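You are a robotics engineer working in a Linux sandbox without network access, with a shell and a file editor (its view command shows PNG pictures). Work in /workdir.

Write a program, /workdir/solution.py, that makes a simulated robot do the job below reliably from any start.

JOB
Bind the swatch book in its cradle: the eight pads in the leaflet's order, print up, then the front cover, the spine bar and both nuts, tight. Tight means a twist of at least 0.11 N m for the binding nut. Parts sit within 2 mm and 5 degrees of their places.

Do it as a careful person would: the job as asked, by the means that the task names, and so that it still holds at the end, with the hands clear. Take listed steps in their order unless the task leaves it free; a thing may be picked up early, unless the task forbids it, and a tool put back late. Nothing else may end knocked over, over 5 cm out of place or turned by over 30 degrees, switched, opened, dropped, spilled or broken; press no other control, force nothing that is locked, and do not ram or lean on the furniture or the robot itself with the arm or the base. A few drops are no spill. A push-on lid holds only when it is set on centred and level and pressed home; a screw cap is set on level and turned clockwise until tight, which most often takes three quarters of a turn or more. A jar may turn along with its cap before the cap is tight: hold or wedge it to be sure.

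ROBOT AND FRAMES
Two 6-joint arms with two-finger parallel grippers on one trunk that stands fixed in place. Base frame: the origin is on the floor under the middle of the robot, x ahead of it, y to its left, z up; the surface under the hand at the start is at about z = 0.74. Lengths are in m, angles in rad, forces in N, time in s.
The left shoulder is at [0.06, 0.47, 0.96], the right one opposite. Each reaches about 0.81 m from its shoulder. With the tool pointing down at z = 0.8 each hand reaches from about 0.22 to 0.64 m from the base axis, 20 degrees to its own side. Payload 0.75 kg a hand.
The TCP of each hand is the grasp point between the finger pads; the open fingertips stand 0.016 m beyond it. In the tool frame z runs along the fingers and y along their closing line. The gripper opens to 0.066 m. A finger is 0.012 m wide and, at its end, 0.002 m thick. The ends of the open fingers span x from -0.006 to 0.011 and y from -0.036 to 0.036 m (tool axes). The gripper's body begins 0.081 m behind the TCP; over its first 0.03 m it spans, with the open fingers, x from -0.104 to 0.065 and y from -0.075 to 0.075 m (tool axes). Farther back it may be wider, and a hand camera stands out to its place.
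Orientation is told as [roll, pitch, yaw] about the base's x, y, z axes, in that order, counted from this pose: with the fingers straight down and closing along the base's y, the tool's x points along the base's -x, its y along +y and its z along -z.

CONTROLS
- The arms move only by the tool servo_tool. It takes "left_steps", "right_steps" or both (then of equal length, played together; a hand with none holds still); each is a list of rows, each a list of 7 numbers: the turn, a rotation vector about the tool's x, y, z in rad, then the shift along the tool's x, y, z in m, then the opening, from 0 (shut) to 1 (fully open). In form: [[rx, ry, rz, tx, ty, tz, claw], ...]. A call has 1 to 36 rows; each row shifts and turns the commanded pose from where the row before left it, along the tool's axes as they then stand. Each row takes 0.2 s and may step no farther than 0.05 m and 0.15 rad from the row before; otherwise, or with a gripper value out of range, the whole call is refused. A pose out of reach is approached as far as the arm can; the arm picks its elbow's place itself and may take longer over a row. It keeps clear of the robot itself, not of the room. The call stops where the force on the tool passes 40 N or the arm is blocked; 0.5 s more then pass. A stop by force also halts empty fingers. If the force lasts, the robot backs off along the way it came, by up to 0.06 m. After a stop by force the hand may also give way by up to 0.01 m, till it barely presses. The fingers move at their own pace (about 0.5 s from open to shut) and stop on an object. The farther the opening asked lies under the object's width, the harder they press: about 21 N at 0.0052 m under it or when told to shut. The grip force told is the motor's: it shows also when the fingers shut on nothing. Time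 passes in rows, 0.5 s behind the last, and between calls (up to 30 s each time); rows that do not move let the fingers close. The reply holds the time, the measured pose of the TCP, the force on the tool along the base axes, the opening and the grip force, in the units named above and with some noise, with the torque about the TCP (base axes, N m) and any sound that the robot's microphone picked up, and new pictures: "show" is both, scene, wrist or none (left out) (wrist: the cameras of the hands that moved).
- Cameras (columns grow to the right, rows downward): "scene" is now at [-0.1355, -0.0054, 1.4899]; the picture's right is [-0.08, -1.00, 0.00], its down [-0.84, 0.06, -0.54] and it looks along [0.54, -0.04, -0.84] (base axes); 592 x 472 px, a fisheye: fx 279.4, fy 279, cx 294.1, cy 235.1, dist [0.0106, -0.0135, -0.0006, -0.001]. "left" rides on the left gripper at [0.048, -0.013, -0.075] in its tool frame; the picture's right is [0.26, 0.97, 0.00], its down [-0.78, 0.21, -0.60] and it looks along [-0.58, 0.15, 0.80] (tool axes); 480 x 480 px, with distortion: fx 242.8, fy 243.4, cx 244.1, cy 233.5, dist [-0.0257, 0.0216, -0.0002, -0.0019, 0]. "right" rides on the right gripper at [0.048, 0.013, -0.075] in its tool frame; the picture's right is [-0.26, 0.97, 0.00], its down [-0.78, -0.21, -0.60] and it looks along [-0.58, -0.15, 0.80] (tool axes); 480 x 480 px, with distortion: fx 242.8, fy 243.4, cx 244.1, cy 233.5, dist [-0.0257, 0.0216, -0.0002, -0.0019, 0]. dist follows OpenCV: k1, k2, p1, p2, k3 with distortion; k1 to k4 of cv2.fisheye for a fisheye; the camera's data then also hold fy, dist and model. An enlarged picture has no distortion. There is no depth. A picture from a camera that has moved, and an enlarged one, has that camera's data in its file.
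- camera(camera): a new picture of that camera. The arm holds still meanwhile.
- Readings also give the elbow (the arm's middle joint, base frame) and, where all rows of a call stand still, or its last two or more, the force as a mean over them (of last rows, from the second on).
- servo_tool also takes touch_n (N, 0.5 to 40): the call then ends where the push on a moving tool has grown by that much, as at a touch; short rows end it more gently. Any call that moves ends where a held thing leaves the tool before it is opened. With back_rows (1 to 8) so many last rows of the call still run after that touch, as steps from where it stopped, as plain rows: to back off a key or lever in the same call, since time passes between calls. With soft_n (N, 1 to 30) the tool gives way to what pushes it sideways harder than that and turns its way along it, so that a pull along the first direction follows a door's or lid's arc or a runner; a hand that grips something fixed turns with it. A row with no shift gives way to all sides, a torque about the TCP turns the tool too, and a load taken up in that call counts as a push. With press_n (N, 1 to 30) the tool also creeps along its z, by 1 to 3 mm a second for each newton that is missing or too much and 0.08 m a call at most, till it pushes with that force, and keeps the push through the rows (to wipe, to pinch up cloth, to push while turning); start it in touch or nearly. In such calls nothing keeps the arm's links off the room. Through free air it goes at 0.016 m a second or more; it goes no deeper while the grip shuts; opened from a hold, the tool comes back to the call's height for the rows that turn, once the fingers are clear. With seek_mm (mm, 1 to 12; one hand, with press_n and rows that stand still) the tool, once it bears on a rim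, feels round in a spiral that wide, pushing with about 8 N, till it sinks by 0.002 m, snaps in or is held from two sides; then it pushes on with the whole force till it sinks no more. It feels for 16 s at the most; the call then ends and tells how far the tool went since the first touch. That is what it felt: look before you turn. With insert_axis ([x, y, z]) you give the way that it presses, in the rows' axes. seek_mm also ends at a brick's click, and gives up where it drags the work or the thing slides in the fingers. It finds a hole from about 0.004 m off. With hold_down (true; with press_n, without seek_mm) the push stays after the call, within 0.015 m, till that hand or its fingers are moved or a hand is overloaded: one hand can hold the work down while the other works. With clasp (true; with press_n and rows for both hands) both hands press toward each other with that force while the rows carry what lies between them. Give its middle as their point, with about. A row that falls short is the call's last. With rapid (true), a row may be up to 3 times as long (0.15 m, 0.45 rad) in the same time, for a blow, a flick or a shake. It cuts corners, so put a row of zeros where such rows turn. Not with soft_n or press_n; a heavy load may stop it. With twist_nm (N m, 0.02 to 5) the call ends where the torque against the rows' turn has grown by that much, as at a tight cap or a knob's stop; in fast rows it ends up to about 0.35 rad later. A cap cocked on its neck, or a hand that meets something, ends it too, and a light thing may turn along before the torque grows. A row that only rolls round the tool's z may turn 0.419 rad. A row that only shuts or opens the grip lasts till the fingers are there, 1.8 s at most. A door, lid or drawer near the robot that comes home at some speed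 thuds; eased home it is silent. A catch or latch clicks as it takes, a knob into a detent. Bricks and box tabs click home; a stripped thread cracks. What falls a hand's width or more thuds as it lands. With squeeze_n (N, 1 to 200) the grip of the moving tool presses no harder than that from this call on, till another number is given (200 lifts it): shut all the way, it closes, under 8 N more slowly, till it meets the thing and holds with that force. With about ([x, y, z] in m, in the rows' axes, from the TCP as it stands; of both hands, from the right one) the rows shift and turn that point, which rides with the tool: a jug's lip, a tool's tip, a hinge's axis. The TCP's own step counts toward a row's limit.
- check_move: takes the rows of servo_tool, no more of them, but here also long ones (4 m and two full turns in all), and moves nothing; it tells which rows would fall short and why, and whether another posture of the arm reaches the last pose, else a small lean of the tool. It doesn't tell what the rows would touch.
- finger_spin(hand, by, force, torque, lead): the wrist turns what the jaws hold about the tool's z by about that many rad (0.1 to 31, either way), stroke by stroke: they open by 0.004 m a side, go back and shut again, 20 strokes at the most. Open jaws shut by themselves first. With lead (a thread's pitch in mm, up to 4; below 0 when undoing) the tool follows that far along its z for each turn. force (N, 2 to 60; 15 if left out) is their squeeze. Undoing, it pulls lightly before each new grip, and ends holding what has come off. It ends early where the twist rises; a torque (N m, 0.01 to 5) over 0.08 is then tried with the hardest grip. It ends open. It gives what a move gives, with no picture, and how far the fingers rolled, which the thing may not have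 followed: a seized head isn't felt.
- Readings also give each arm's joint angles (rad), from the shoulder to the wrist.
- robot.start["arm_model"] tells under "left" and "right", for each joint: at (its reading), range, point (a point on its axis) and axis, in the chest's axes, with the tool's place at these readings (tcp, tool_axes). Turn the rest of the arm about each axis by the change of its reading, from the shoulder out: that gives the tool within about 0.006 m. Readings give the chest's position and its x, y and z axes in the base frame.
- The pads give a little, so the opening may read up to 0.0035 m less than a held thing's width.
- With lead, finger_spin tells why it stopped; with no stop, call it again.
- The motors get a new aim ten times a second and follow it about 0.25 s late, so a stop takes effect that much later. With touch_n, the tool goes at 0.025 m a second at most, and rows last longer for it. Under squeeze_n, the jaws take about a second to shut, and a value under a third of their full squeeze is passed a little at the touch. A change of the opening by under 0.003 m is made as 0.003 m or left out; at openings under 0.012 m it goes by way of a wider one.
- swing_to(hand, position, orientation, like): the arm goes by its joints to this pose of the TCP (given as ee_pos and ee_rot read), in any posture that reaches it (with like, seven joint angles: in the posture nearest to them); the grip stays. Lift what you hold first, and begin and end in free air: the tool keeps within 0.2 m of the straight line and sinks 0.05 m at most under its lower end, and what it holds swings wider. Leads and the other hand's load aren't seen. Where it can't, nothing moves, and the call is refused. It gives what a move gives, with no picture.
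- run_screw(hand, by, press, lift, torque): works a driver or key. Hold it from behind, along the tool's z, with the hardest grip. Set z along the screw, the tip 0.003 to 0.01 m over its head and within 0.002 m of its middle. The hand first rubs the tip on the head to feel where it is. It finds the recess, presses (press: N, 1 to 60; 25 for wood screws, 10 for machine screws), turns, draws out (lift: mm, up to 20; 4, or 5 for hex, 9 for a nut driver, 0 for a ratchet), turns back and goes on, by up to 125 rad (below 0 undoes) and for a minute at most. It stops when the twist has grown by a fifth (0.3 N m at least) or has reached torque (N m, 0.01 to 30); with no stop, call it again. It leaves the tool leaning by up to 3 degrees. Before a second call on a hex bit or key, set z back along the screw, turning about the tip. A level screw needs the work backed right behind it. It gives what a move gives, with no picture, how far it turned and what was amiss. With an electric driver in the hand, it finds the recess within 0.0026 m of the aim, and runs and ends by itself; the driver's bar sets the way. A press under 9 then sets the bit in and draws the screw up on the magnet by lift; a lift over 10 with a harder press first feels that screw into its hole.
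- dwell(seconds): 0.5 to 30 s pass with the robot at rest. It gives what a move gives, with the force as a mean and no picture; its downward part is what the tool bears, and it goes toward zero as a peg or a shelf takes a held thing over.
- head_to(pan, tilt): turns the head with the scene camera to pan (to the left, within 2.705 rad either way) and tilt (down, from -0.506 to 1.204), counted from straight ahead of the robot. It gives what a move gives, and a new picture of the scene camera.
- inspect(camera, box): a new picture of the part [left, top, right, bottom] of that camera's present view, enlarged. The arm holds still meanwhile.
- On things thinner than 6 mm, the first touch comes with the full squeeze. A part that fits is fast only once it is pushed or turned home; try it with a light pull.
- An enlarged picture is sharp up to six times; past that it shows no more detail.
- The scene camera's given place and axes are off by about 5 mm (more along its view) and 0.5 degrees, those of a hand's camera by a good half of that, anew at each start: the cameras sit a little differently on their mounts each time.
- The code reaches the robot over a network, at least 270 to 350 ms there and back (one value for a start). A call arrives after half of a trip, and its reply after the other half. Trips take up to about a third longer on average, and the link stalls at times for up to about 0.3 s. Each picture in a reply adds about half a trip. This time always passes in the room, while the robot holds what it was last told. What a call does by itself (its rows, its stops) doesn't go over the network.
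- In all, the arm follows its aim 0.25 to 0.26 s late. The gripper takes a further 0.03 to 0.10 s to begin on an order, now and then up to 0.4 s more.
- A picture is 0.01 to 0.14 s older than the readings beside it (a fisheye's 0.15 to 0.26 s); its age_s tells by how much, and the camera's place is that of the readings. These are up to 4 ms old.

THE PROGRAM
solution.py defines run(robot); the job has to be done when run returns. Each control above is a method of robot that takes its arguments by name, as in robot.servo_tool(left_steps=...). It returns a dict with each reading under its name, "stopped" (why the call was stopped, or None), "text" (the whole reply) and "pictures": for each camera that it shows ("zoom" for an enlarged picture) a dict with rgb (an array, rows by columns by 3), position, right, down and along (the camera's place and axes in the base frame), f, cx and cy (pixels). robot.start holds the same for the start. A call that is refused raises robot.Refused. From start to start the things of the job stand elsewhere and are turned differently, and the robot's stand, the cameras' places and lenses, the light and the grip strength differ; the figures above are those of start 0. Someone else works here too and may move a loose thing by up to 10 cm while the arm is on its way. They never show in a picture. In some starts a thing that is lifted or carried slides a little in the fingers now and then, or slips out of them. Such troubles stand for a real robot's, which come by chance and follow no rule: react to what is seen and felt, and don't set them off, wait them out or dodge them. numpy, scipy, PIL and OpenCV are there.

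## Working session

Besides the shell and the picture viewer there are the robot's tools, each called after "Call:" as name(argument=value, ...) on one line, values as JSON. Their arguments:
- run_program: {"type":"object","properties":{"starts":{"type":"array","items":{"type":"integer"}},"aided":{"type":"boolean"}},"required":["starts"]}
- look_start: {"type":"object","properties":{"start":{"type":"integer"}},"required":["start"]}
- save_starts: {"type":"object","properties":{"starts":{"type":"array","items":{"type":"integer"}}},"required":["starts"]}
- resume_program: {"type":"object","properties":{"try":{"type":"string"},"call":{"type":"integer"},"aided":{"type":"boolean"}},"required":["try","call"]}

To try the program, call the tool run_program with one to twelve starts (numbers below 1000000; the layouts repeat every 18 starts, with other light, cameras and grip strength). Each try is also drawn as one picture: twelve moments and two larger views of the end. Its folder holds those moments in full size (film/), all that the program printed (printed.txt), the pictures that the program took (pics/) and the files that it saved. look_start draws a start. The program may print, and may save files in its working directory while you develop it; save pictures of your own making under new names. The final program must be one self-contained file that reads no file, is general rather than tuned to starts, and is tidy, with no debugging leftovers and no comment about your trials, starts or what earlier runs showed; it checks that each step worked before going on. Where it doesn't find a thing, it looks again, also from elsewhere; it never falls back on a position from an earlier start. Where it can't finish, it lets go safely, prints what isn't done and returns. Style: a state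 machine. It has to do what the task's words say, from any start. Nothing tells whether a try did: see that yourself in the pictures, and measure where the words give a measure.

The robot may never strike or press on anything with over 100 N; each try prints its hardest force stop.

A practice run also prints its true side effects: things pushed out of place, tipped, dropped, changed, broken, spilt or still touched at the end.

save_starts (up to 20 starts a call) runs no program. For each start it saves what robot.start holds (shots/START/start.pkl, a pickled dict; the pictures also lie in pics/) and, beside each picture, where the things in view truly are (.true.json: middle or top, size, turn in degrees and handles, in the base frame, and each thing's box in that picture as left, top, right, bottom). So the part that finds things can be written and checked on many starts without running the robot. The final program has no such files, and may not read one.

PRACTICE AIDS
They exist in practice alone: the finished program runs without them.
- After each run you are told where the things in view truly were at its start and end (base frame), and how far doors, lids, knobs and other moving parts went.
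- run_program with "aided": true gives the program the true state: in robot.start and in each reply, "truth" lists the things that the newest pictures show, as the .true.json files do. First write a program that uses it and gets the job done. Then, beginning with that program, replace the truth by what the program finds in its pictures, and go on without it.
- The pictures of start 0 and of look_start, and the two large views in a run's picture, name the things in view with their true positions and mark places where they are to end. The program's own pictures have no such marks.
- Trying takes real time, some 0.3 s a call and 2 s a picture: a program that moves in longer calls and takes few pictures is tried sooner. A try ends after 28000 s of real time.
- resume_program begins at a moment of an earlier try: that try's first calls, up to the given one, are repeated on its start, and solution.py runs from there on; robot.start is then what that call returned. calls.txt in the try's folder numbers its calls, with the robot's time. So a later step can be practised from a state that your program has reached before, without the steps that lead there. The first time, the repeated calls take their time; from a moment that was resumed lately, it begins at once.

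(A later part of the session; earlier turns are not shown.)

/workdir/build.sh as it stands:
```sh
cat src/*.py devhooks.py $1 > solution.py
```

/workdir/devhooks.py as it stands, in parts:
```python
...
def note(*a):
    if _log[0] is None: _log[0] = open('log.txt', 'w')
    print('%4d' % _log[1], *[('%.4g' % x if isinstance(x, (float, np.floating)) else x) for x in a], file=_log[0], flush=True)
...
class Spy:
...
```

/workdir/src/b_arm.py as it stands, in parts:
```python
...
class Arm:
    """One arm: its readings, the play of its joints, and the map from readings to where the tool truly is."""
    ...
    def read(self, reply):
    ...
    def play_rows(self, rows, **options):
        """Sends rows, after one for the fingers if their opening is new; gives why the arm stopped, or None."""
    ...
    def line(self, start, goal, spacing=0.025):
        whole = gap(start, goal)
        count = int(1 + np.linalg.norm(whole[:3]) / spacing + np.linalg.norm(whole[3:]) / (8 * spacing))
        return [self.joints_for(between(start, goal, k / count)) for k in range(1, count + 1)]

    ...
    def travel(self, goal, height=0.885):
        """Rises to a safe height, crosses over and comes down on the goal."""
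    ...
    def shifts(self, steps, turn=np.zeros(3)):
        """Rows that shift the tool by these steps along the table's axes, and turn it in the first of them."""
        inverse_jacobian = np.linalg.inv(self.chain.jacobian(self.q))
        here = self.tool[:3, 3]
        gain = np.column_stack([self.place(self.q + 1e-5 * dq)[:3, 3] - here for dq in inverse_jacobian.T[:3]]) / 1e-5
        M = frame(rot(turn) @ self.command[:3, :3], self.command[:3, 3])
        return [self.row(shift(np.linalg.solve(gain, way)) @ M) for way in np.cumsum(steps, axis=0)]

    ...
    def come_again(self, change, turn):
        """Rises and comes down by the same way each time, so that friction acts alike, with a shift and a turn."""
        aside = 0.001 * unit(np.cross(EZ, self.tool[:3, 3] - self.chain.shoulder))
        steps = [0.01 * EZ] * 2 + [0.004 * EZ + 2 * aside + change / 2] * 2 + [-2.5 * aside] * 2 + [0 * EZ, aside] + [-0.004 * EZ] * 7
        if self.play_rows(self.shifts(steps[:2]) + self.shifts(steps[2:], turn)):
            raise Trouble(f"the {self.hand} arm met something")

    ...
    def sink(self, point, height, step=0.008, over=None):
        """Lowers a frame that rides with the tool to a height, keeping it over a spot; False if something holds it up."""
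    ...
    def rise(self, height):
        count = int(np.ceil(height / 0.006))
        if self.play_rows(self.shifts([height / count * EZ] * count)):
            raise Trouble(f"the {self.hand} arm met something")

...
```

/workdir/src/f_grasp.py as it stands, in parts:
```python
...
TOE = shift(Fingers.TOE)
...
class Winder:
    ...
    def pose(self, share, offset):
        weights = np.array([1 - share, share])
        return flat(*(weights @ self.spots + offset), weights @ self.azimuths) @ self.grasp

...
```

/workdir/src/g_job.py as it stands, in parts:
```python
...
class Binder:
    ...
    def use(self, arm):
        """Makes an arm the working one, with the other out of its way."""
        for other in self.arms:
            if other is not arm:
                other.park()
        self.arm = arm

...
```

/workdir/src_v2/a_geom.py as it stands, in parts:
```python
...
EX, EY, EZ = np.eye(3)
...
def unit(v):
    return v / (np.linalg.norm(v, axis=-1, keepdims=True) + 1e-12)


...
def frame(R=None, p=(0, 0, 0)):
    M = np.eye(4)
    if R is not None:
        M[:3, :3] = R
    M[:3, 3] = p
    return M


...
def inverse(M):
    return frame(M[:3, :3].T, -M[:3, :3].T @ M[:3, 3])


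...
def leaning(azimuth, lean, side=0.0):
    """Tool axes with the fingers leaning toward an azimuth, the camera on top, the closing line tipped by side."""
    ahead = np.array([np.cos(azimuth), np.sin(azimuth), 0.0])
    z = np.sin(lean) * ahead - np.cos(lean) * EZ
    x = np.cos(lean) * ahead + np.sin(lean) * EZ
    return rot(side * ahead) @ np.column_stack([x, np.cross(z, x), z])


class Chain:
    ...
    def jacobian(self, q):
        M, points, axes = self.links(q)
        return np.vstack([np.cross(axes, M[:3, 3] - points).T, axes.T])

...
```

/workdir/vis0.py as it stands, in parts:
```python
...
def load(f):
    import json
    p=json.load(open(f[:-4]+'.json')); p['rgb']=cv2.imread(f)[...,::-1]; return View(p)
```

```bash
cd /workdir; grep TRIAL runs/035*/log.txt | cut -c1-250; ls runs/035*/dev/*sunk* runs/034*/dev/*sunk* runs/033*/dev/*sunk* 2>/dev/null | head -60; cat mont.py crop.py
```

```text
runs/035_start19/log.txt: 111 TRIAL right [4.49 0.28 0.  ] [ 4.2  -0.61 -0.16] [ 6.79 -4.42 -0.58] [6.37 0.6  0.48] [ 1.78 -9.92 -4.83] [ 9.13 -4.29 -0.78]
runs/035_start19/log.txt: 148 TRIAL right [0. 0. 0.] [-1.53 -0.71  0.69] [-10.19 -11.17 -28.84] [ -7.67  -7.96 -25.75] [ 5.07 -1.67 -8.23] [ -3.61  -4.07 -20.78]
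runs/035_start21/log.txt: 124 TRIAL left [-0.79  4.43  0.  ] [-0.36  4.08  1.67] [-15.99  11.08 -34.96] [ -9.27   8.13 -25.91] [ -1.33   1.31 -12.32] [ -7.52   3.68 -21.02]
runs/035_start22/log.txt: 105 TRIAL right [-2.95  0.54  0.  ] [-3.4   0.67  0.86] [-14.07 -10.91 -33.74] [ -8.4   -7.42 -28.38] [ -6.57 -15.38 -21.91] [-0.06 -6.98 -3.89]
runs/035_start22/log.txt: 132 TRIAL right [ 0. -0.  0.] [ 0.02 -1.24 -0.31] [ 0.33 -3.62 -3.34] [ 2.67 -3.   -3.29] [-0.88 11.79 -3.8 ] [-3.49  6.9  -7.18]
runs/035_start23/log.txt: 120 TRIAL right [-1.87  4.09  0.  ] [-1.89  4.54  1.45] [-1.72  1.04  1.03] [0.47 1.75 1.27] [-7.4  -3.71 -3.25] [-1.85  0.34 -2.68]
runs/035_start23/log.txt: 150 TRIAL right [-1.31 -2.7   0.  ] [-1.57 -2.19  1.49] [-12.92 -11.49 -30.26] [ -8.69  -8.97 -27.15] [ 1.22  3.3  -4.87] [-4.31  4.78 -4.93]
runs/035_start26/log.txt: 116 TRIAL right [ 2.81 -3.51  0.  ] [ 2.44 -3.64  0.19] [ -3.81 -15.02 -25.9 ] [ -1.12 -10.61 -21.39] [  0.25 -21.41 -21.99] [ 3.89 -7.13 -3.7 ]
runs/035_start26/log.txt: 154 TRIAL right [-2.03 -4.02  0.  ] [-3.17 -3.87  1.37] [ -9.17 -13.24 -25.97] [ -5.24 -11.28 -23.12] [  5.75  -9.55 -12.26] [ -4.46  -7.75 -18.74]
runs/035_start28/log.txt: 135 TRIAL right [-2.98  0.34  0.  ] [-3.34  0.77  0.98] [-10.34 -13.49 -36.98] [ -6.32  -9.8  -32.49] [ -6.35 -17.88 -24.59] [-0.78 -4.1  -4.35]
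runs/035_start28/log.txt: 163 TRIAL right [-1.86  0.73  0.  ] [-1.75  1.    0.71] [-12.26 -11.23 -30.43] [ -7.24  -6.82 -25.33] [ 3.59 -0.57 -8.72] [ -4.48  -3.74 -20.74]
runs/035_start29/log.txt: 121 TRIAL right [-1.36  1.46  0.  ] [-1.95  1.53  0.24] [-13.43 -11.01 -40.64] [ -6.14  -5.81 -30.33] [ -5.74 -15.37 -22.87] [-2.83 -1.39 -3.09]
runs/035_start29/log.txt: 153 TRIAL right [-0.88 -2.87  0.  ] [-0.63 -2.97  1.06] [-13.74  -9.09 -31.23] [ -8.49  -7.88 -27.9 ] [  1.22  -1.14 -10.43] [ -5.32  -3.49 -21.19]
runs/035_start33/log.txt: 107 TRIAL right [-1.26  4.32  0.  ] [-1.82  3.19  0.11] [-2.25 -0.14 -0.71] [-0.15  1.62  0.17] [-3.87 -3.12 -0.87] [-0.96 -0.36 -0.8 ]
runs/035_start33/log.txt: 135 TRIAL right [0. 0. 0.] [ 0.16  0.47 -0.73] [-1.26 -2.36 -6.25] [ 0.22 -1.93 -6.18] [ 4.83 -0.52 -5.28] [ 3.17 -1.09 -6.31]
runs/033_start18/dev/0464_104_sunk.jpg
runs/033_start18/dev/0479_106_sunk.jpg
runs/033_start18/dev/0506_112_sunk.jpg
runs/033_start18/dev/0516_114_sunk.jpg
runs/033_start18/dev/0530_117_sunk.jpg
runs/033_start18/dev/0544_119_sunk.jpg
runs/033_start19/dev/0386_088_sunk.jpg
runs/033_start19/dev/0404_090_sunk.jpg
runs/033_start19/dev/0446_101_sunk.jpg
runs/033_start19/dev/0469_103_sunk.jpg
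runs/033_start20/dev/0411_095_sunk.jpg
runs/033_start20/dev/0426_097_sunk.jpg
runs/033_start20/dev/0453_103_sunk.jpg
runs/033_start20/dev/0466_105_sunk.jpg
runs/033_start21/dev/0514_116_sunk.jpg
runs/033_start21/dev/0524_118_sunk.jpg
runs/033_start21/dev/0536_121_sunk.jpg
runs/033_start21/dev/0546_123_sunk.jpg
runs/033_start21/dev/0562_126_sunk.jpg
runs/033_start21/dev/0577_128_sunk.jpg
runs/033_start21/dev/0625_137_sunk.jpg
runs/033_start21/dev/0638_139_sunk.jpg
runs/033_start21/dev/0651_142_sunk.jpg
runs/033_start21/dev/0659_144_sunk.jpg
runs/033_start21/dev/0671_147_sunk.jpg
runs/033_start21/dev/0680_149_sunk.jpg
runs/033_start21/dev/0692_152_sunk.jpg
runs/033_start21/dev/0700_154_sunk.jpg
runs/033_start22/dev/0378_090_sunk.jpg
runs/033_start22/dev/0390_092_sunk.jpg
runs/033_start22/dev/0406_095_sunk.jpg
runs/033_start22/dev/0428_097_sunk.jpg
runs/033_start23/dev/0408_091_sunk.jpg
runs/033_start23/dev/0419_093_sunk.jpg
runs/033_start23/dev/0443_099_sunk.jpg
runs/033_start23/dev/0457_101_sunk.jpg
runs/033_start24/dev/0427_100_sunk.jpg
runs/033_start24/dev/0442_102_sunk.jpg
runs/033_start24/dev/0466_108_sunk.jpg
runs/033_start24/dev/0481_110_sunk.jpg
runs/033_start25/dev/0381_086_sunk.jpg
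runs/033_start25/dev/0395_088_sunk.jpg
runs/033_start25/dev/0420_094_sunk.jpg
runs/033_start25/dev/0432_096_sunk.jpg
runs/033_start26/dev/0424_094_sunk.jpg
runs/033_start26/dev/0439_096_sunk.jpg
runs/033_start28/dev/0400_091_sunk.jpg
runs/033_start28/dev/0415_093_sunk.jpg
runs/033_start28/dev/0444_099_sunk.jpg
runs/033_start28/dev/0458_101_sunk.jpg
runs/033_start28/dev/0471_104_sunk.jpg
runs/033_start28/dev/0485_106_sunk.jpg
runs/033_start29/dev/0473_107_sunk.jpg
runs/033_start29/dev/0486_109_sunk.jpg
runs/033_start29/dev/0504_112_sunk.jpg
runs/033_start29/dev/0518_114_sunk.jpg
runs/033_start29/dev/0536_117_sunk.jpg
runs/033_start29/dev/0552_120_sunk.jpg
runs/033_start29/dev/0599_130_sunk.jpg
runs/033_start29/dev/0611_133_sunk.jpg
import sys,cv2,numpy as np,os
def mont(files,out,cols=3,size=None,rot=False):
    ims=[]
    for f in files:
        im=cv2.imread(f) if isinstance(f,str) else f.copy()
        if rot: im=im[::-1,::-1].copy()
        if size: 
            s=size/max(im.shape[:2]); im=cv2.resize(im,None,fx=s,fy=s,interpolation=cv2.INTER_AREA if s<1 else cv2.INTER_CUBIC)
        if isinstance(f,str): cv2.putText(im,os.path.basename(f)[:-4],(3,14),0,0.5,(0,255,255),1)
        ims.append(im)
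    H=max(i.shape[0] for i in ims); W=max(i.shape[1] for i in ims)
    rows=(len(ims)+cols-1)//cols
    M=np.zeros((rows*H,cols*W,3),np.uint8)
    for k,im in enumerate(ims):
        r,c=divmod(k,cols); M[r*H:r*H+im.shape[0],c*W:c*W+im.shape[1]]=im
    cv2.imwrite(out,M)
if __name__=='__main__':
    out,cols,size=sys.argv[1],int(sys.argv[2]),int(sys.argv[3])
    mont(sys.argv[4:],out,cols,size or None)
import sys,cv2,os
from mont import mont
out,cols,x,y,h,size=sys.argv[1],*map(int,sys.argv[2:7])
ims=[]
for f in sys.argv[7:]:
    im=cv2.imread(f); k=im.shape[1]/480; im=im[int((y-h)*k):int((y+h)*k),int((x-h)*k):int((x+h)*k)]
    im=cv2.resize(im,(size,size),interpolation=cv2.INTER_CUBIC); cv2.putText(im,os.path.basename(f)[:-4],(3,14),0,0.5,(0,255,255),1); ims.append(im)
mont(ims,out,cols)
```

```bash
cd /workdir; python3 mont.py tmp/a.png 3 640 runs/033_start18/dev/0464_104_sunk.jpg runs/033_start19/dev/0386_088_sunk.jpg runs/033_start20/dev/0411_095_sunk.jpg runs/033_start22/dev/0378_090_sunk.jpg runs/033_start23/dev/0408_091_sunk.jpg runs/033_start24/dev/0427_100_sunk.jpg; ls runs/033_start18/pics | tail -5; ls runs/033_start18/pics | wc -l
```

```text
583_right.png
585_right.json
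585_right.png
597_right.json
597_right.png
296
```

View /workdir/tmp/a.png

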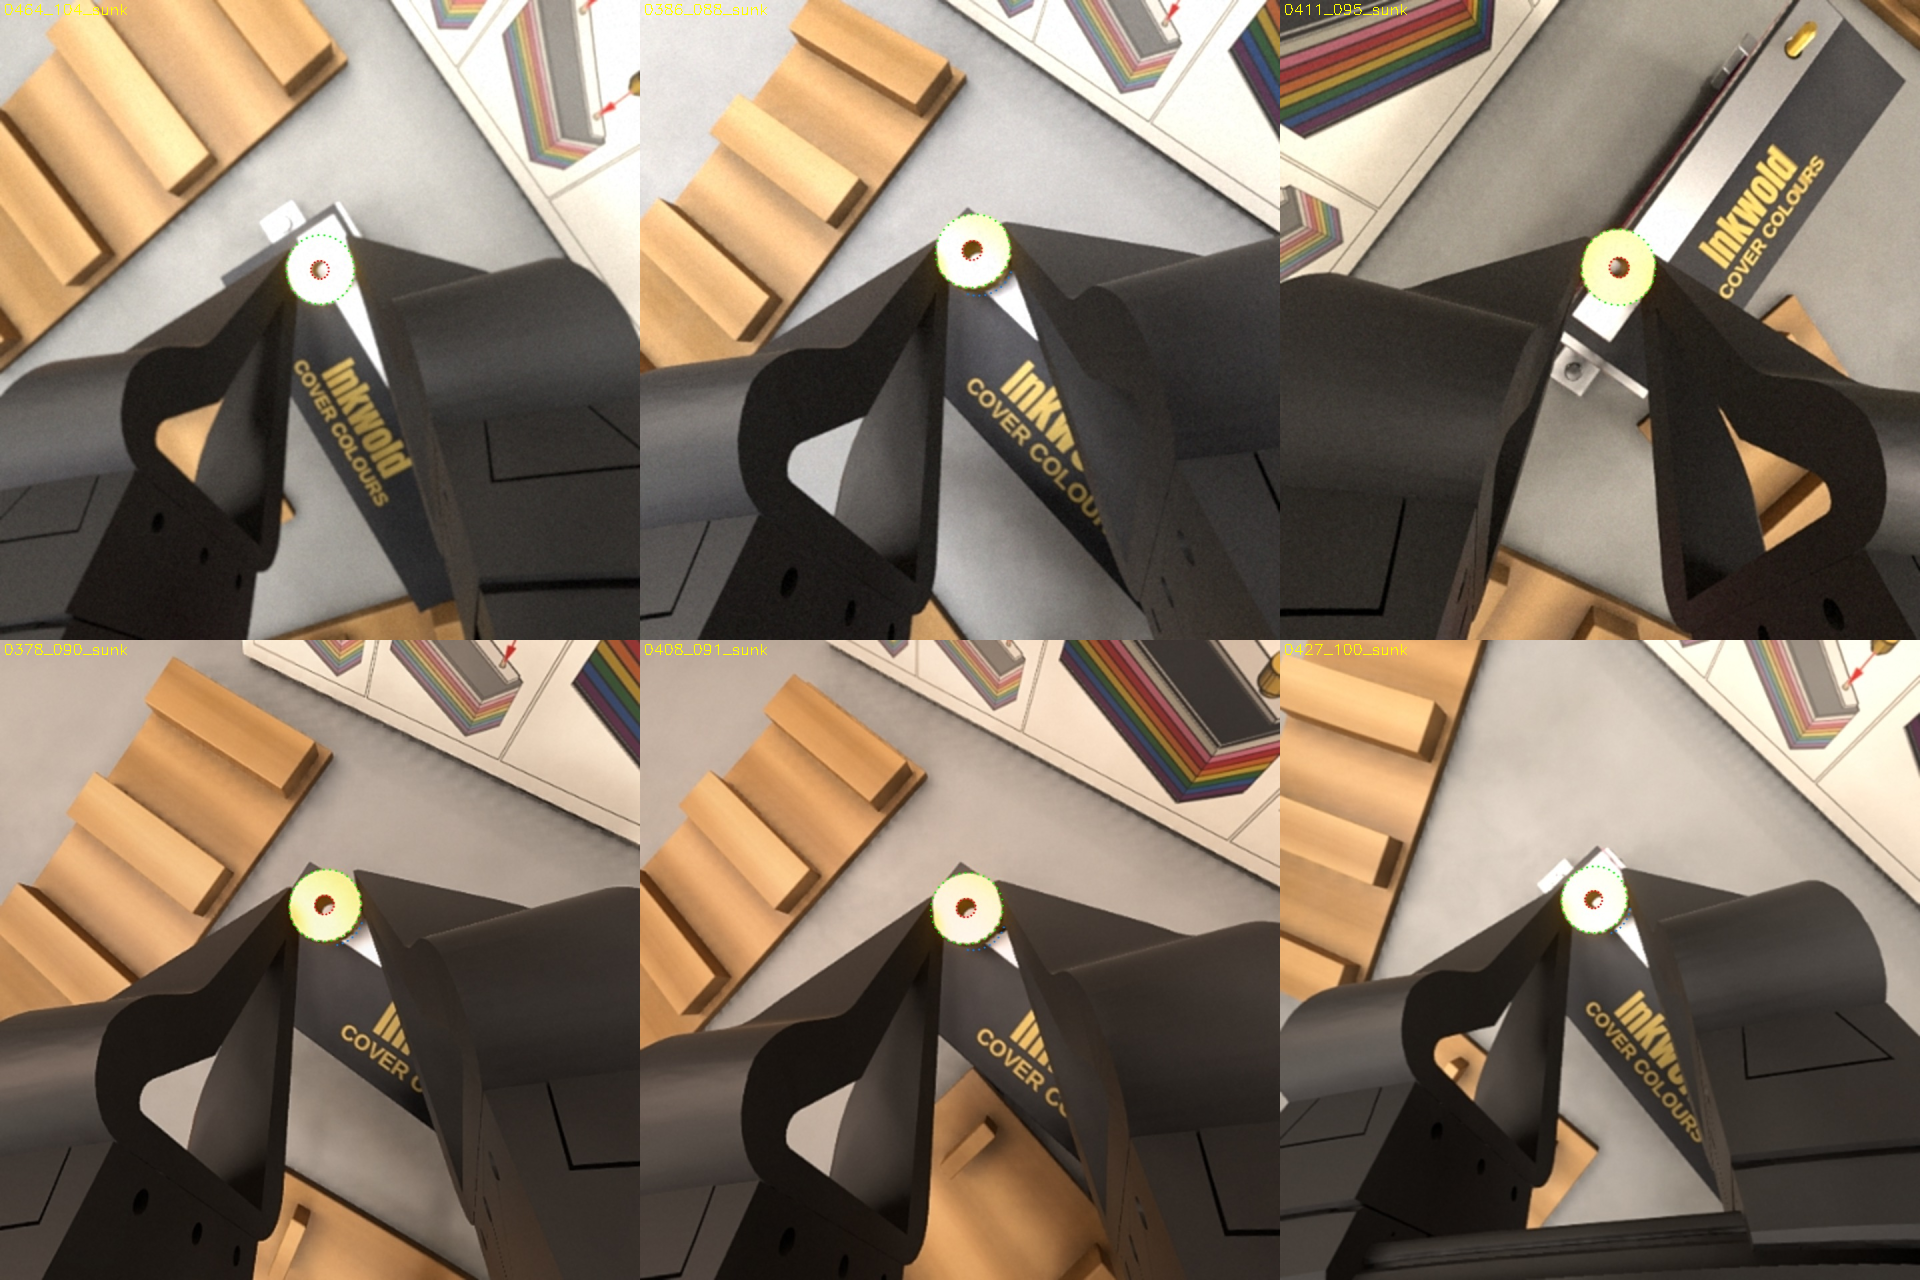

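```bash
cd /workdir; cat > an17.py <<'E'
import numpy as np, glob
np.set_printoptions(precision=3, suppress=True, linewidth=200)
R=[np.loadtxt(f) for f in sorted(glob.glob('runs/035*/rec.txt'))]
print([r.shape for r in R])
import matplotlib; matplotlib.use('Agg'); import matplotlib.pyplot as plt
fig,ax=plt.subplots(2,6,figsize=(24,9))
for r in R:
    for h in (0,1):
        s=r[r[:,0]==h]
        if len(s)<3: continue
        q,aim,tau=s[:,1:7],s[:,7:13],s[:,13:19]
        e=aim-q
        near=np.abs(np.diff(q,axis=0)).max(1)<0.15
        for j in range(6):
            ax[0,j].plot(e[:,j]*1e3,tau[:,j],'.',ms=3)
            ax[1,j].plot(np.diff(e[:,j])[near]*1e3,np.diff(tau[:,j])[near],'.',ms=3)
for a in ax.ravel(): a.grid()
plt.tight_layout(); plt.savefig('tmp/a.png',dpi=70)
E
python3 an17.py
```

```text
[(98, 19), (155, 19), (87, 19), (102, 19), (103, 19), (110, 19), (105, 19), (90, 19)]Traceback (most recent call last):
  File "/workdir/an17.py", line 5, in <module>
    import matplotlib; matplotlib.use('Agg'); import matplotlib.pyplot as plt
    ^^^^^^^^^^^^^^^^^
ModuleNotFoundError: No module named 'matplotlib'
```

```bash
cd /workdir; cat > plot.py <<'E'
import numpy as np, cv2
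def scatter(panels, out, cols=3, S=480):
    ims=[]
    for title,sets in panels:
        im=np.full((S,S,3),255,np.uint8)
        X=np.concatenate([s[0] for s in sets]); Y=np.concatenate([s[1] for s in sets])
        x0,x1,y0,y1=X.min(),X.max()+1e-9,Y.min(),Y.max()+1e-9
        f=lambda x,y:(int(20+(x-x0)/(x1-x0)*(S-40)),int(S-20-(y-y0)/(y1-y0)*(S-40)))
        cv2.line(im,f(x0,0),f(x1,0),(200,200,200)); cv2.line(im,f(0,y0),f(0,y1),(200,200,200))
        for k,(x,y) in enumerate(sets):
            c=[(255,0,0),(0,160,0),(0,0,255),(0,160,200),(200,0,200),(160,160,0),(0,0,0),(120,120,120)][k%8]
            for a,b in zip(x,y): cv2.circle(im,f(a,b),2,c,-1)
        cv2.putText(im,'%s x %.3g..%.3g y %.3g..%.3g'%(title,x0,x1,y0,y1),(3,12),0,0.45,(0,0,0),1)
        ims.append(im)
    while len(ims)%cols: ims.append(np.full((S,S,3),255,np.uint8))
    cv2.imwrite(out,np.vstack([np.hstack(ims[i:i+cols]) for i in range(0,len(ims),cols)]))
E
cat > an17.py <<'E'
import numpy as np, glob
from plot import scatter
np.set_printoptions(precision=3, suppress=True, linewidth=200)
R=[np.loadtxt(f) for f in sorted(glob.glob('runs/035*/rec.txt'))]
P=[('j%d'%j,[]) for j in range(6)]
for r in R:
    s=r[r[:,0]==0]
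    q,aim,tau=s[:,1:7],s[:,7:13],s[:,13:19]
    e=aim-q; ok=np.abs(e).max(1)<0.3
    near=(np.abs(np.diff(q,axis=0)).max(1)<0.2)&ok[1:]&ok[:-1]
    for j in range(6): P[j][1].append((np.diff(e[:,j])[near]*1e3,np.diff(tau[:,j])[near]))
scatter(P,'tmp/a.png')
E
python3 an17.py
```

```text
(no output)
```

View /workdir/tmp/a.png

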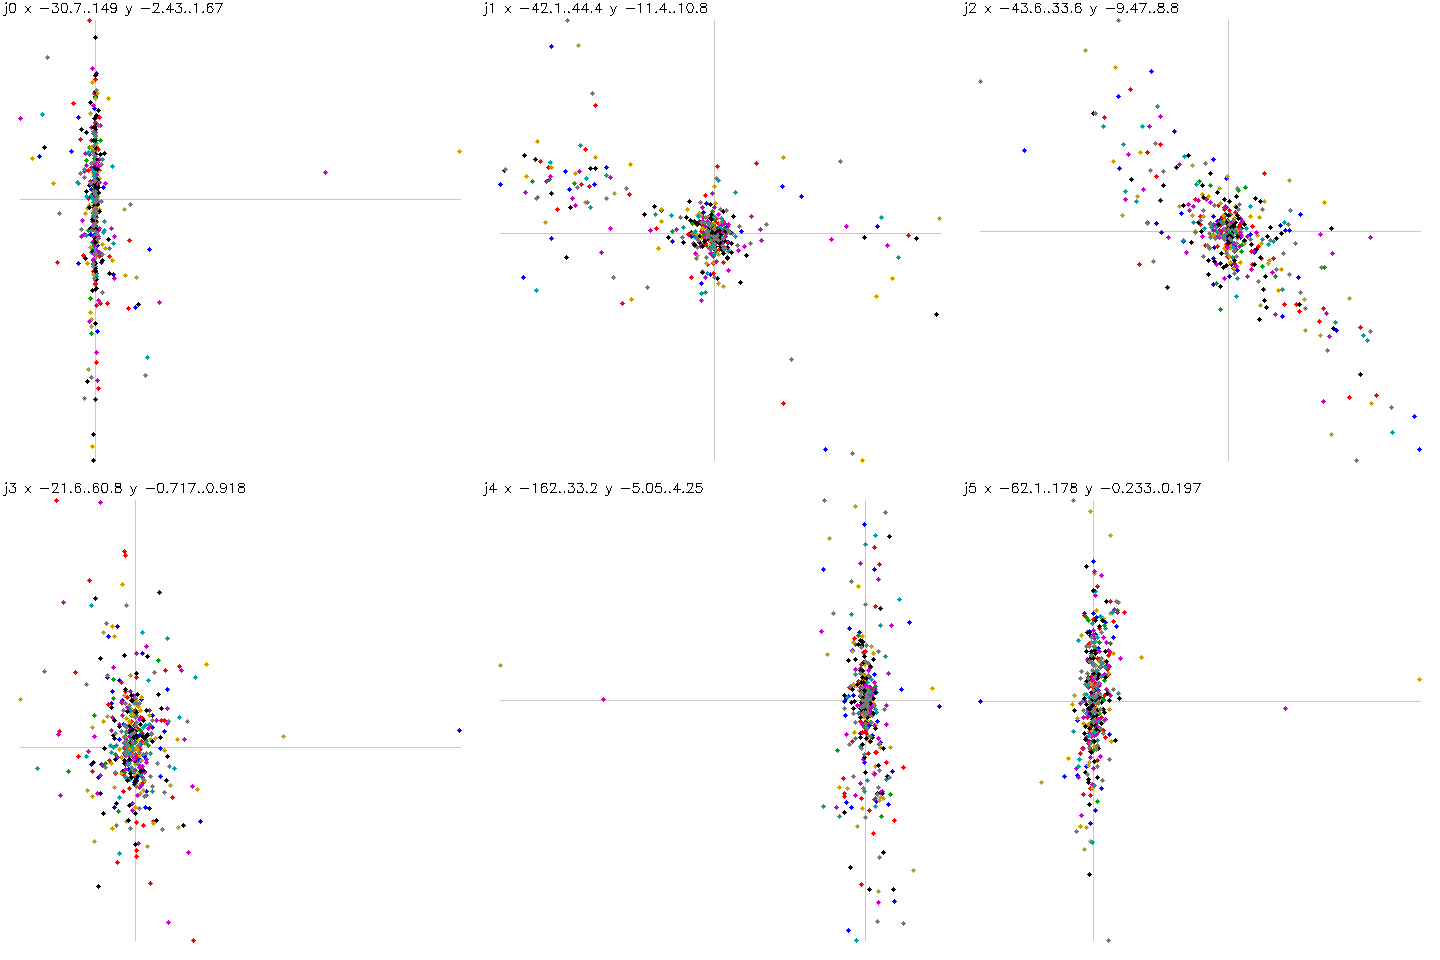

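```bash
cd /workdir; python3 -c "
import json,glob
for s in (0,1,2):
    f=glob.glob('shots/%d/pics/*scene.true.json'%s)[0]
    d=json.load(open(f)); d=d if isinstance(d,list) else d.get('things',d)
    print(s,[(x['name'][:12],x.get('centre')) for x in d if x.get('centre',[0,0])[1]<-0.15])
"; cat m1.py
```

```text
0 [('purple swatc', [0.484, -0.3, 0.76]), ('yellow swatc', [0.317, -0.278, 0.76]), ('red swatch p', [0.567, -0.312, 0.76]), ('white swatch', [0.401, -0.289, 0.76]), ('binding nut', [0.48, -0.482, 0.746]), ('binding nut', [0.44, -0.435, 0.746]), ('pad rest', [0.442, -0.295, 0.749])]
1 [('purple swatc', [0.478, -0.188, 0.76]), ('yellow swatc', [0.31, -0.179, 0.76]), ('red swatch p', [0.562, -0.193, 0.76]), ('white swatch', [0.394, -0.184, 0.76]), ('binding nut', [0.448, -0.327, 0.746]), ('binding nut', [0.58, -0.34, 0.746]), ('pad rest', [0.436, -0.186, 0.749])]
2 [('purple swatc', [0.539, -0.192, 0.76]), ('yellow swatc', [0.372, -0.212, 0.76]), ('red swatch p', [0.622, -0.183, 0.76]), ('white swatch', [0.455, -0.202, 0.76]), ('binding nut', [0.483, -0.313, 0.746]), ('binding nut', [0.582, -0.341, 0.746]), ('pad rest', [0.497, -0.197, 0.749])]

def run(robot):
    b,state=resumed(Spy(robot),*RESUME)
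    b.run(state)
```

```bash
cd /workdir; cat > e19.py <<'E'

def run(robot):
    robot = Spy(robot)
    l, a = Arm(robot, "left"), Arm(robot, "right")
    out = []
    def rec(tag):
        r = robot.dwell(seconds=0.6); a.read(r)
        out.append(dict(tag=tag, q=a.q.copy(), aim=a.aim, f=a.force, m=a.moment, J=a.chain.jacobian(a.q), M=a.chain.pose(a.q), sag=a.sag.copy(), play=a.play.copy()))
        note(tag, (a.tool @ TOE)[:3, 3] * 1e3, (a.aim - a.q) * 1e3, a.force, a.moment)
    a.claw = 0.0
    for x, y, lean, az in ((0.55, -0.44, 0.45, 0.6), (0.66, -0.42, 0.75, 0.5), (0.6, -0.44, 0.6, 0.1)):
        M = frame(leaning(az, lean), [x, y, 0.79]) @ inverse(TOE)
        a.travel(M)
        a.come_again(np.zeros(3), np.zeros(3)); rec('free')
        a.sink(TOE, 0.70); rec('touch')
        o = unit(np.array([x - 0.06, y + 0.47, 0])); t = np.cross(EZ, o); d = -EZ - 0.37 * o
        for tag, w in [('down', d * 0.008)] * 4 + [('o', o * 0.004), ('o', -o * 0.008), ('o', o * 0.004), ('t', t * 0.012), ('t', -t * 0.024), ('t', t * 0.012)] + [('down', d * 0.012)] * 2 + [('o', o * 0.007), ('o', -o * 0.014), ('o', o * 0.007), ('t', t * 0.02), ('t', -t * 0.04), ('t', t * 0.02)] + [('up', -d * 0.014)] * 5:
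            if a.play_rows(a.shifts([w / 3] * 3)): break
            rec(tag)
        a.rise(0.03)
    pickle.dump(out, open('out.pkl', 'wb'))
E
sh build.sh e19.py
```

```text
(no output)
```

Call:
run_program(starts=[1,19])

```text
start 1: the program ran to its end; ended at 258 s after 169 calls; force stops 1, the hardest at 43 N; side effects: none; picture: runs/036_start1/film.png
truly, at the start (base frame, m): purple swatch pad middle [0.478, -0.188, 0.76], turned -93.0 degrees; blue swatch pad middle [0.42, 0.241, 0.76], turned -83.0 degrees; green swatch pad middle [0.587, 0.262, 0.76], turned -83.0 degrees; yellow swatch pad middle [0.31, -0.179, 0.76], turned -93.0 degrees; orange swatch pad middle [0.337, 0.231, 0.76], turned -83.0 degrees; red swatch pad middle [0.562, -0.193, 0.76], turned -93.0 degrees; pink swatch pad middle [0.504, 0.252, 0.76], turned -83.0 degrees; white swatch pad middle [0.394, -0.184, 0.76], turned -93.0 degrees; front cover middle [0.293, -0.008, 0.759], turned -90.0 degrees; spine bar middle [0.378, -0.008, 0.759], turned -90.0 degrees; binding nut middle [0.448, -0.327, 0.746], turned 112.0 degrees; binding nut middle [0.58, -0.34, 0.746], turned 101.0 degrees; pad rest middle [0.436, -0.186, 0.749], turned -93.0 degrees; cover rest middle [0.333, -0.008, 0.749], turned -90.0 degrees; pad rest middle [0.462, 0.246, 0.749], turned -83.0 degrees; back cover middle [0.518, 0.04, 0.791], turned -90.0 degrees
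truly, at the end (base frame, m): purple swatch pad middle [0.478, -0.188, 0.76], turned -93.0 degrees; blue swatch pad middle [0.42, 0.241, 0.76], turned -83.0 degrees; green swatch pad middle [0.587, 0.262, 0.76], turned -83.0 degrees; yellow swatch pad middle [0.31, -0.179, 0.76], turned -93.0 degrees; orange swatch pad middle [0.337, 0.231, 0.76], turned -83.0 degrees; red swatch pad middle [0.562, -0.193, 0.76], turned -93.0 degrees; pink swatch pad middle [0.504, 0.252, 0.76], turned -83.0 degrees; white swatch pad middle [0.394, -0.184, 0.76], turned -93.0 degrees; front cover middle [0.293, -0.008, 0.759], turned -90.0 degrees; spine bar middle [0.378, -0.008, 0.759], turned -90.0 degrees; pad rest middle [0.462, 0.246, 0.749], turned -83.0 degrees; pad rest middle [0.436, -0.186, 0.749], turned -93.0 degrees; back cover middle [0.518, 0.04, 0.791], turned -90.0 degrees; cover rest middle [0.333, -0.008, 0.749], turned -90.0 degrees; leaflet middle [0.741, 0.061, 0.873], turned -90.0 degrees

start 19: the program ran to its end; ended at 253 s after 169 calls; force stops 1, the hardest at 46 N; side effects: none; picture: runs/036_start19/film.png
truly, at the start (base frame, m): purple swatch pad middle [0.478, -0.188, 0.76], turned -93.0 degrees; blue swatch pad middle [0.42, 0.241, 0.76], turned -83.0 degrees; green swatch pad middle [0.587, 0.262, 0.76], turned -83.0 degrees; yellow swatch pad middle [0.31, -0.179, 0.76], turned -93.0 degrees; orange swatch pad middle [0.337, 0.231, 0.76], turned -83.0 degrees; red swatch pad middle [0.562, -0.193, 0.76], turned -93.0 degrees; pink swatch pad middle [0.504, 0.252, 0.76], turned -83.0 degrees; white swatch pad middle [0.394, -0.184, 0.76], turned -93.0 degrees; front cover middle [0.293, -0.008, 0.759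], turned -90.0 degrees; spine bar middle [0.378, -0.008, 0.759], turned -90.0 degrees; binding nut middle [0.448, -0.327, 0.746], turned 112.0 degrees; binding nut middle [0.58, -0.34, 0.746], turned 101.0 degrees; pad rest middle [0.436, -0.186, 0.749], turned -93.0 degrees; cover rest middle [0.333, -0.008, 0.749], turned -90.0 degrees; pad rest middle [0.462, 0.246, 0.749], turned -83.0 degrees; back cover middle [0.518, 0.04, 0.791], turned -90.0 degrees
truly, at the end (base frame, m): purple swatch pad middle [0.478, -0.188, 0.76], turned -93.0 degrees; blue swatch pad middle [0.42, 0.241, 0.76], turned -83.0 degrees; green swatch pad middle [0.587, 0.262, 0.76], turned -83.0 degrees; yellow swatch pad middle [0.31, -0.179, 0.76], turned -93.0 degrees; orange swatch pad middle [0.337, 0.231, 0.76], turned -83.0 degrees; red swatch pad middle [0.562, -0.193, 0.76], turned -93.0 degrees; pink swatch pad middle [0.504, 0.252, 0.76], turned -83.0 degrees; white swatch pad middle [0.394, -0.184, 0.76], turned -93.0 degrees; front cover middle [0.293, -0.008, 0.759], turned -90.0 degrees; spine bar middle [0.378, -0.008, 0.759], turned -90.0 degrees; pad rest middle [0.436, -0.186, 0.749], turned -93.0 degrees; cover rest middle [0.333, -0.008, 0.749], turned -90.0 degrees; pad rest middle [0.462, 0.246, 0.749], turned -83.0 degrees; back cover middle [0.518, 0.04, 0.791], turned -90.0 degrees
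```

```bash
cd /workdir; grep -v sink runs/036_start1/log.txt | cut -c1-170 | head -60
```

```text
   3 free [ 553.63 -437.31  798.25] [ -0.48   4.91  -0.98 -26.05  -3.95  15.02] [ 1.7 -0.1  2.7] [0.04 0.16 0.12]
  19 touch [ 550.38 -435.02  699.39] [ -4.29   6.21  -8.41 -30.23  -9.62  19.5 ] [-3.4 -0.6  3.3] [0.1  0.13 0.11]
  21 down [ 550.37 -435.14  692.9 ] [ -5.     5.83  -0.89 -24.6  -10.48  11.9 ] [-0.9  0.7  3.2] [0.12 0.11 0.15]
  23 down [ 549.61 -435.33  685.74] [ -5.56   5.27   3.   -29.86  -8.75  16.62] [ 2.1 -0.5  1.3] [0.12 0.11 0.16]
  25 down [ 546.94 -434.94  677.78] [ -6.45   4.8    4.21 -27.82 -10.32  14.02] [ 0.5 -0.3  2.9] [0.13 0.06 0.16]
  27 down [ 544.38 -434.81  669.59] [ -7.1    3.68   6.04 -23.87 -11.22   9.75] [0.8 0.1 2.9] [0.1  0.08 0.1 ]
  29 o [ 542.92 -435.34  666.47] [ -6.07   2.87  -6.91 -29.81  -7.39  18.64] [-4.2 -0.5  4.7] [0. 0. 0.]
  31 o [ 536.35 -434.39  663.19] [ -8.27  -9.67   5.33 -25.22 -10.95  10.79] [ 3.7 -1.4 -2.9] [0.16 0.04 0.09]
  33 o [ 537.58 -435.38  663.79] [ -7.44  -3.08  -5.96 -25.42  -5.66  13.15] [-3.5  0.9  1.7] [-0.03 -0.03 -0.05]
  35 t [ 538.09 -424.56  663.87] [ -3.17  -5.41   0.59 -15.87 -12.26   9.37] [-0.8 -1.2  0. ] [0.16 0.03 0.15]
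  37 t [ 538.16 -447.44  664.43] [ -7.22  -0.4   -9.15 -29.74  -4.43  17.82] [-3.1  0.9  2.4] [-0.15 -0.08 -0.09]
  39 t [ 539.52 -435.95  664.9 ] [ -4.57  -2.89  -1.18 -26.31 -10.45  15.22] [ 0.4 -0.6 -0.2] [0.14 0.07 0.14]
  41 down [ 539.62 -435.76  657.7 ] [ -6.08   4.94   2.96 -28.7  -10.6   15.95] [ 1.  -0.2  2.3] [0.15 0.06 0.13]
  43 down [ 535.19 -435.34  645.55] [ -7.16   4.37   3.58 -22.92 -12.41  10.23] [0.7 0.4 2.5] [0.17 0.02 0.09]
  45 o [ 536.93 -435.43  643.51] [ -6.95   5.93 -10.3  -33.16  -7.72  19.21] [-4.1 -0.6  4.6] [ 0.09  0.   -0.01]
  47 o [ 522.72 -433.97  637.43] [-11.2  -13.04   3.72 -20.28 -11.11   4.25] [ 3.8 -0.4 -4.7] [0.14 0.   0.12]
  49 o [ 528.03 -434.86  639.7 ] [ -8.62  -3.44  -7.01 -24.23  -9.26  12.99] [-2.8  0.4  1.4] [ 0.04 -0.01 -0.02]
  51 t [ 530.73 -427.7   640.18] [ 17.97  -5.68   1.13 -21.68  -9.19  26.25] [ 1.  -5.3  0.5] [0.64 0.03 0.48]
  53 t [ 531.47 -455.46  641.52] [ -9.06  -0.02  -5.78 -27.32  -4.53  13.36] [-4.   1.6  2.8] [-0.18 -0.02 -0.12]
  55 t [ 533.48 -436.77  642.2 ] [ -3.64  -3.79   6.38 -15.29 -13.24   4.77] [ 1.5  0.  -0.3] [0.14 0.03 0.09]
  57 up [ 531.59 -436.64  646.64] [ -5.78 -21.45   1.09 -25.51  -4.1   12.13] [ 2.3 -0.1 -6.3] [-0.16 -0.08 -0.14]
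  59 up [ 535.06 -436.78  659.92] [ -4.73 -20.24  -4.38 -26.83  -2.72  15.29] [ 0.7  0.5 -6. ] [-0.13 -0.06 -0.13]
  61 up [ 538.68 -436.74  671.86] [ -3.12 -23.17  -7.6  -34.44  -2.51  24.04] [-1.   0.7 -5. ] [-0.08 -0.06 -0.1 ]
  63 up [ 544.76 -437.12  685.17] [ -1.24 -25.58  -4.05 -29.69  -3.78  21.02] [-0.3  0.3 -5.1] [-0.09 -0.09 -0.15]
  65 up [ 549.94 -436.94  699.63] [ -0.77 -22.96  -6.81 -30.67  -2.79  20.49] [ 0.4  0.3 -5.5] [-0.1  -0.15 -0.11]
  69 free [ 659.47 -418.46  789.31] [ -2.67   2.96  -1.84  -2.43 -11.47  -9.41] [-4.4 -0.9  2.9] [0.09 0.1  0.16]
  82 touch [ 658.77 -418.36  700.59] [ -2.93   3.46  -6.52   1.02  -8.03 -14.84] [-5.3  0.1  4.5] [0.09 0.02 0.17]
  84 down [ 658.3  -418.06  694.14] [ -3.81   1.84   2.1    8.42  -8.57 -22.06] [-3.7  0.3  3.5] [ 0.07 -0.01  0.09]
  86 down [ 657.8  -418.08  688.53] [ -4.84   3.19   6.64   4.6   -6.85 -17.81] [ 0.7 -0.4  2.5] [ 0.07 -0.01  0.16]
  88 down [ 654.84 -418.17  680.47] [ -5.08   3.05   5.65  -1.41  -6.95 -12.81] [ 0.7 -0.6  1.8] [0.02 0.02 0.13]
  90 down [ 651.27 -418.38  671.76] [ -5.74   2.87   4.71   3.18  -4.86 -16.49] [-0.3 -0.8  2.3] [-0.04 -0.01  0.03]
  92 o [ 652.14 -418.29  669.54] [ -5.02   3.27  -3.82   0.49  -5.12 -14.55] [-6.3  0.2  3.8] [ 0.12 -0.01  0.04]
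  94 o [ 647.11 -419.66  666.66] [ -4.5  -10.26  12.38  -4.62  -4.22 -54.37] [ 7.9  0.8 -2. ] [ 0.02  0.47 -0.19]
  96 o [ 646.75 -419.51  666.71] [ -2.94  -1.81  -5.07  -7.8   -6.97 -34.36] [-0.9  0.6  2.7] [ 0.14  0.21 -0.18]
  98 t [ 648.69 -419.3   667.74] [ 18.82  -3.74   2.39   3.56 -12.08 -25.62] [-1.3 -3.9  2.7] [0.58 0.21 0.53]
 100 t [ 648.44 -431.07  668.26] [ -5.16   2.03  -5.13  -0.69  -2.15 -10.91] [-5.9 -0.3  4.3] [-0.15  0.   -0.13]
 102 t [ 649.76 -419.22  669.06] [ -3.11  -1.89   3.52  -1.26  -8.28 -11.83] [ 2.1 -0.2 -0.9] [ 0.11 -0.04  0.16]
 104 down [ 651.87 -419.71  668.74] [ -2.8   16.28   6.42   0.66 -10.04 -40.45] [-4.6 -1.7 13.7] [0.47 0.66 0.36]
 106 down [ 653.21 -419.54  667.76] [ -0.28  32.58   8.14   5.41 -21.53 -79.4 ] [-12.7  -3.5  26.8] [1.2  1.14 0.91]
 108 o [ 646.01 -422.83  645.56] [  2.64   3.82  -6.45  -1.52  -7.51 -10.14] [-7.1 -0.7  5.3] [ 0.33 -0.07  0.24]
 110 o [ 628.95 -422.79  634.18] [ -1.72 -20.84   7.26   8.72   1.28 -20.8 ] [ 6.9 -0.5 -6.8] [-0.11  0.03 -0.03]
 112 o [ 635.79 -422.39  639.04] [  0.97  -7.99  -4.44   3.55  -6.41 -10.87] [-4.4 -2.2  1.3] [ 0.24 -0.15  0.2 ]
 114 t [ 638.86 -425.44  639.41] [ 40.12 -11.43   6.05  16.07  -4.2  -10.75] [ 0.7 -7.6 -1.6] [ 0.61 -0.18  0.71]
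 116 t [ 640.06 -438.98  642.52] [ -7.02  -2.22  -2.15   1.68  -0.6  -16.44] [-2.8  0.1  3.6] [-0.18  0.06 -0.08]
 118 t [ 641.44 -422.66  643.14] [  1.13  -7.47   9.53   8.73  -6.76 -21.45] [ 3.1 -1.8 -0.9] [ 0.19 -0.04  0.24]
 120 up [ 638.84 -422.8   644.08] [  1.37 -27.66   4.74   1.4   -3.5  -10.87] [ 3.6 -2.8 -8.2] [ 0.25 -0.1   0.12]
 122 up [ 642.22 -422.84  656.44] [  3.14 -28.2   -0.53  -1.63  -6.06  -7.55] [ 2.6 -1.8 -6.4] [ 0.23 -0.11  0.16]
 124 up [ 645.63 -418.26  670.17] [ -3.69 -25.11  -7.15  -3.01  -6.58  -9.45] [ 1.2  0.2 -5.4] [0.08 0.   0.05]
 126 up [ 651.91 -418.44  683.46] [ -3.58 -27.55  -2.87   2.24  -4.14 -15.45] [ 0.6 -0.5 -4.7] [ 0.02  0.04 -0.02]
 128 up [ 657.34 -418.66  696.5 ] [ -3.16 -28.94  -3.2   -2.42  -2.01 -10.55] [ 0.1  0.2 -4.6] [-0.1  -0.07 -0.13]
 132 free [ 600.24 -436.76  789.95] [ -2.89   4.81  -0.1  -59.95  -3.72  50.35] [0.  0.3 3.4] [-0.02  0.13  0.05]
 145 touch [ 599.25 -437.44  699.72] [  -2.29    5.67   -1.63  338.44   -5.16 -348.78] [-4.1 -0.7  5.4] [0.02 0.03 0.04]
 147 down [ 598.63 -437.95  694.55] [  -2.22    9.45    3.06  298.97    4.26 -308.64] [-0.5 -0.1  3. ] [-0.16  0.11 -0.03]
 149 down [ 596.83 -438.28  685.84] [ -3.23   5.5    3.26  79.32  -0.74 -93.07] [0.9 1.2 1.8] [-0.11  0.16 -0.01]
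 151 down [ 594.16 -438.4   678.13] [ -3.58   6.02   4.    60.29   1.2  -73.66] [2.  0.  1.8] [-0.08  0.13 -0.02]
 153 down [ 594.72 -438.15  676.2 ] [ -3.29  17.04   4.73  63.72   0.78 -83.98] [-3.4 -0.9 14.6] [0.78 0.76 0.53]
 155 o [ 595.16 -437.79  675.75] [ -3.28  21.47  -9.11  60.92  -6.46 -80.66] [-14.5  -1.9  18. ] [1.07 0.32 0.67]
 157 o [ 593.39 -438.55  674.96] [  -2.55    9.2    13.4    47.98   -4.81 -110.06] [7.2 0.3 6. ] [ 0.42  0.85 -0.17]
 159 o [ 593.65 -438.45  674.93] [ -2.46  15.2   -0.73  44.39  -9.06 -98.23] [-4.3 -0.7 10.4] [0.67 0.35 0.02]
 161 t [ 593.72 -439.44  675.83] [ 22.38  18.26  -1.42  66.27  -4.42 -90.82] [-10.6  -5.4  17.9] [1.39 0.45 0.96]
```

```bash
cd /workdir; cat > an18.py <<'E'
import numpy as np, glob, pickle
from plot import scatter
np.set_printoptions(precision=2, suppress=True, linewidth=200)
P=[('j%d'%j,[]) for j in range(6)]
for f in sorted(glob.glob('runs/036*/out.pkl')):
    o=pickle.load(open(f,'rb'))
    o=[s for s in o if s['q'][4]>0.12 or True]
    e=np.array([s['aim']-s['q'] for s in o]); tau=np.array([s['J'].T@np.r_[s['f'],s['m']] for s in o])
    for k in range(3):
        i=slice(k*len(o)//3,(k+1)*len(o)//3)
        print(o[i][0]['q'])
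        for j in range(6): P[j][1].append((np.clip(e[i,j]*1e3,-120,120),tau[i,j]))
scatter(P,'tmp/a.png')
E
python3 an18.py
```

```text
[-0.05  0.5   1.83  0.61  0.51  2.  ]
[-0.05  0.83  1.83  1.16  0.3   1.4 ]
[-0.04  1.06  1.52  1.9   0.35  0.83]
[-0.05  0.5   1.83  0.61  0.51  2.  ]
[-0.06  0.82  1.84  1.16  0.3   1.41]
[-0.04  1.07  1.51  1.87  0.35  0.87]
```

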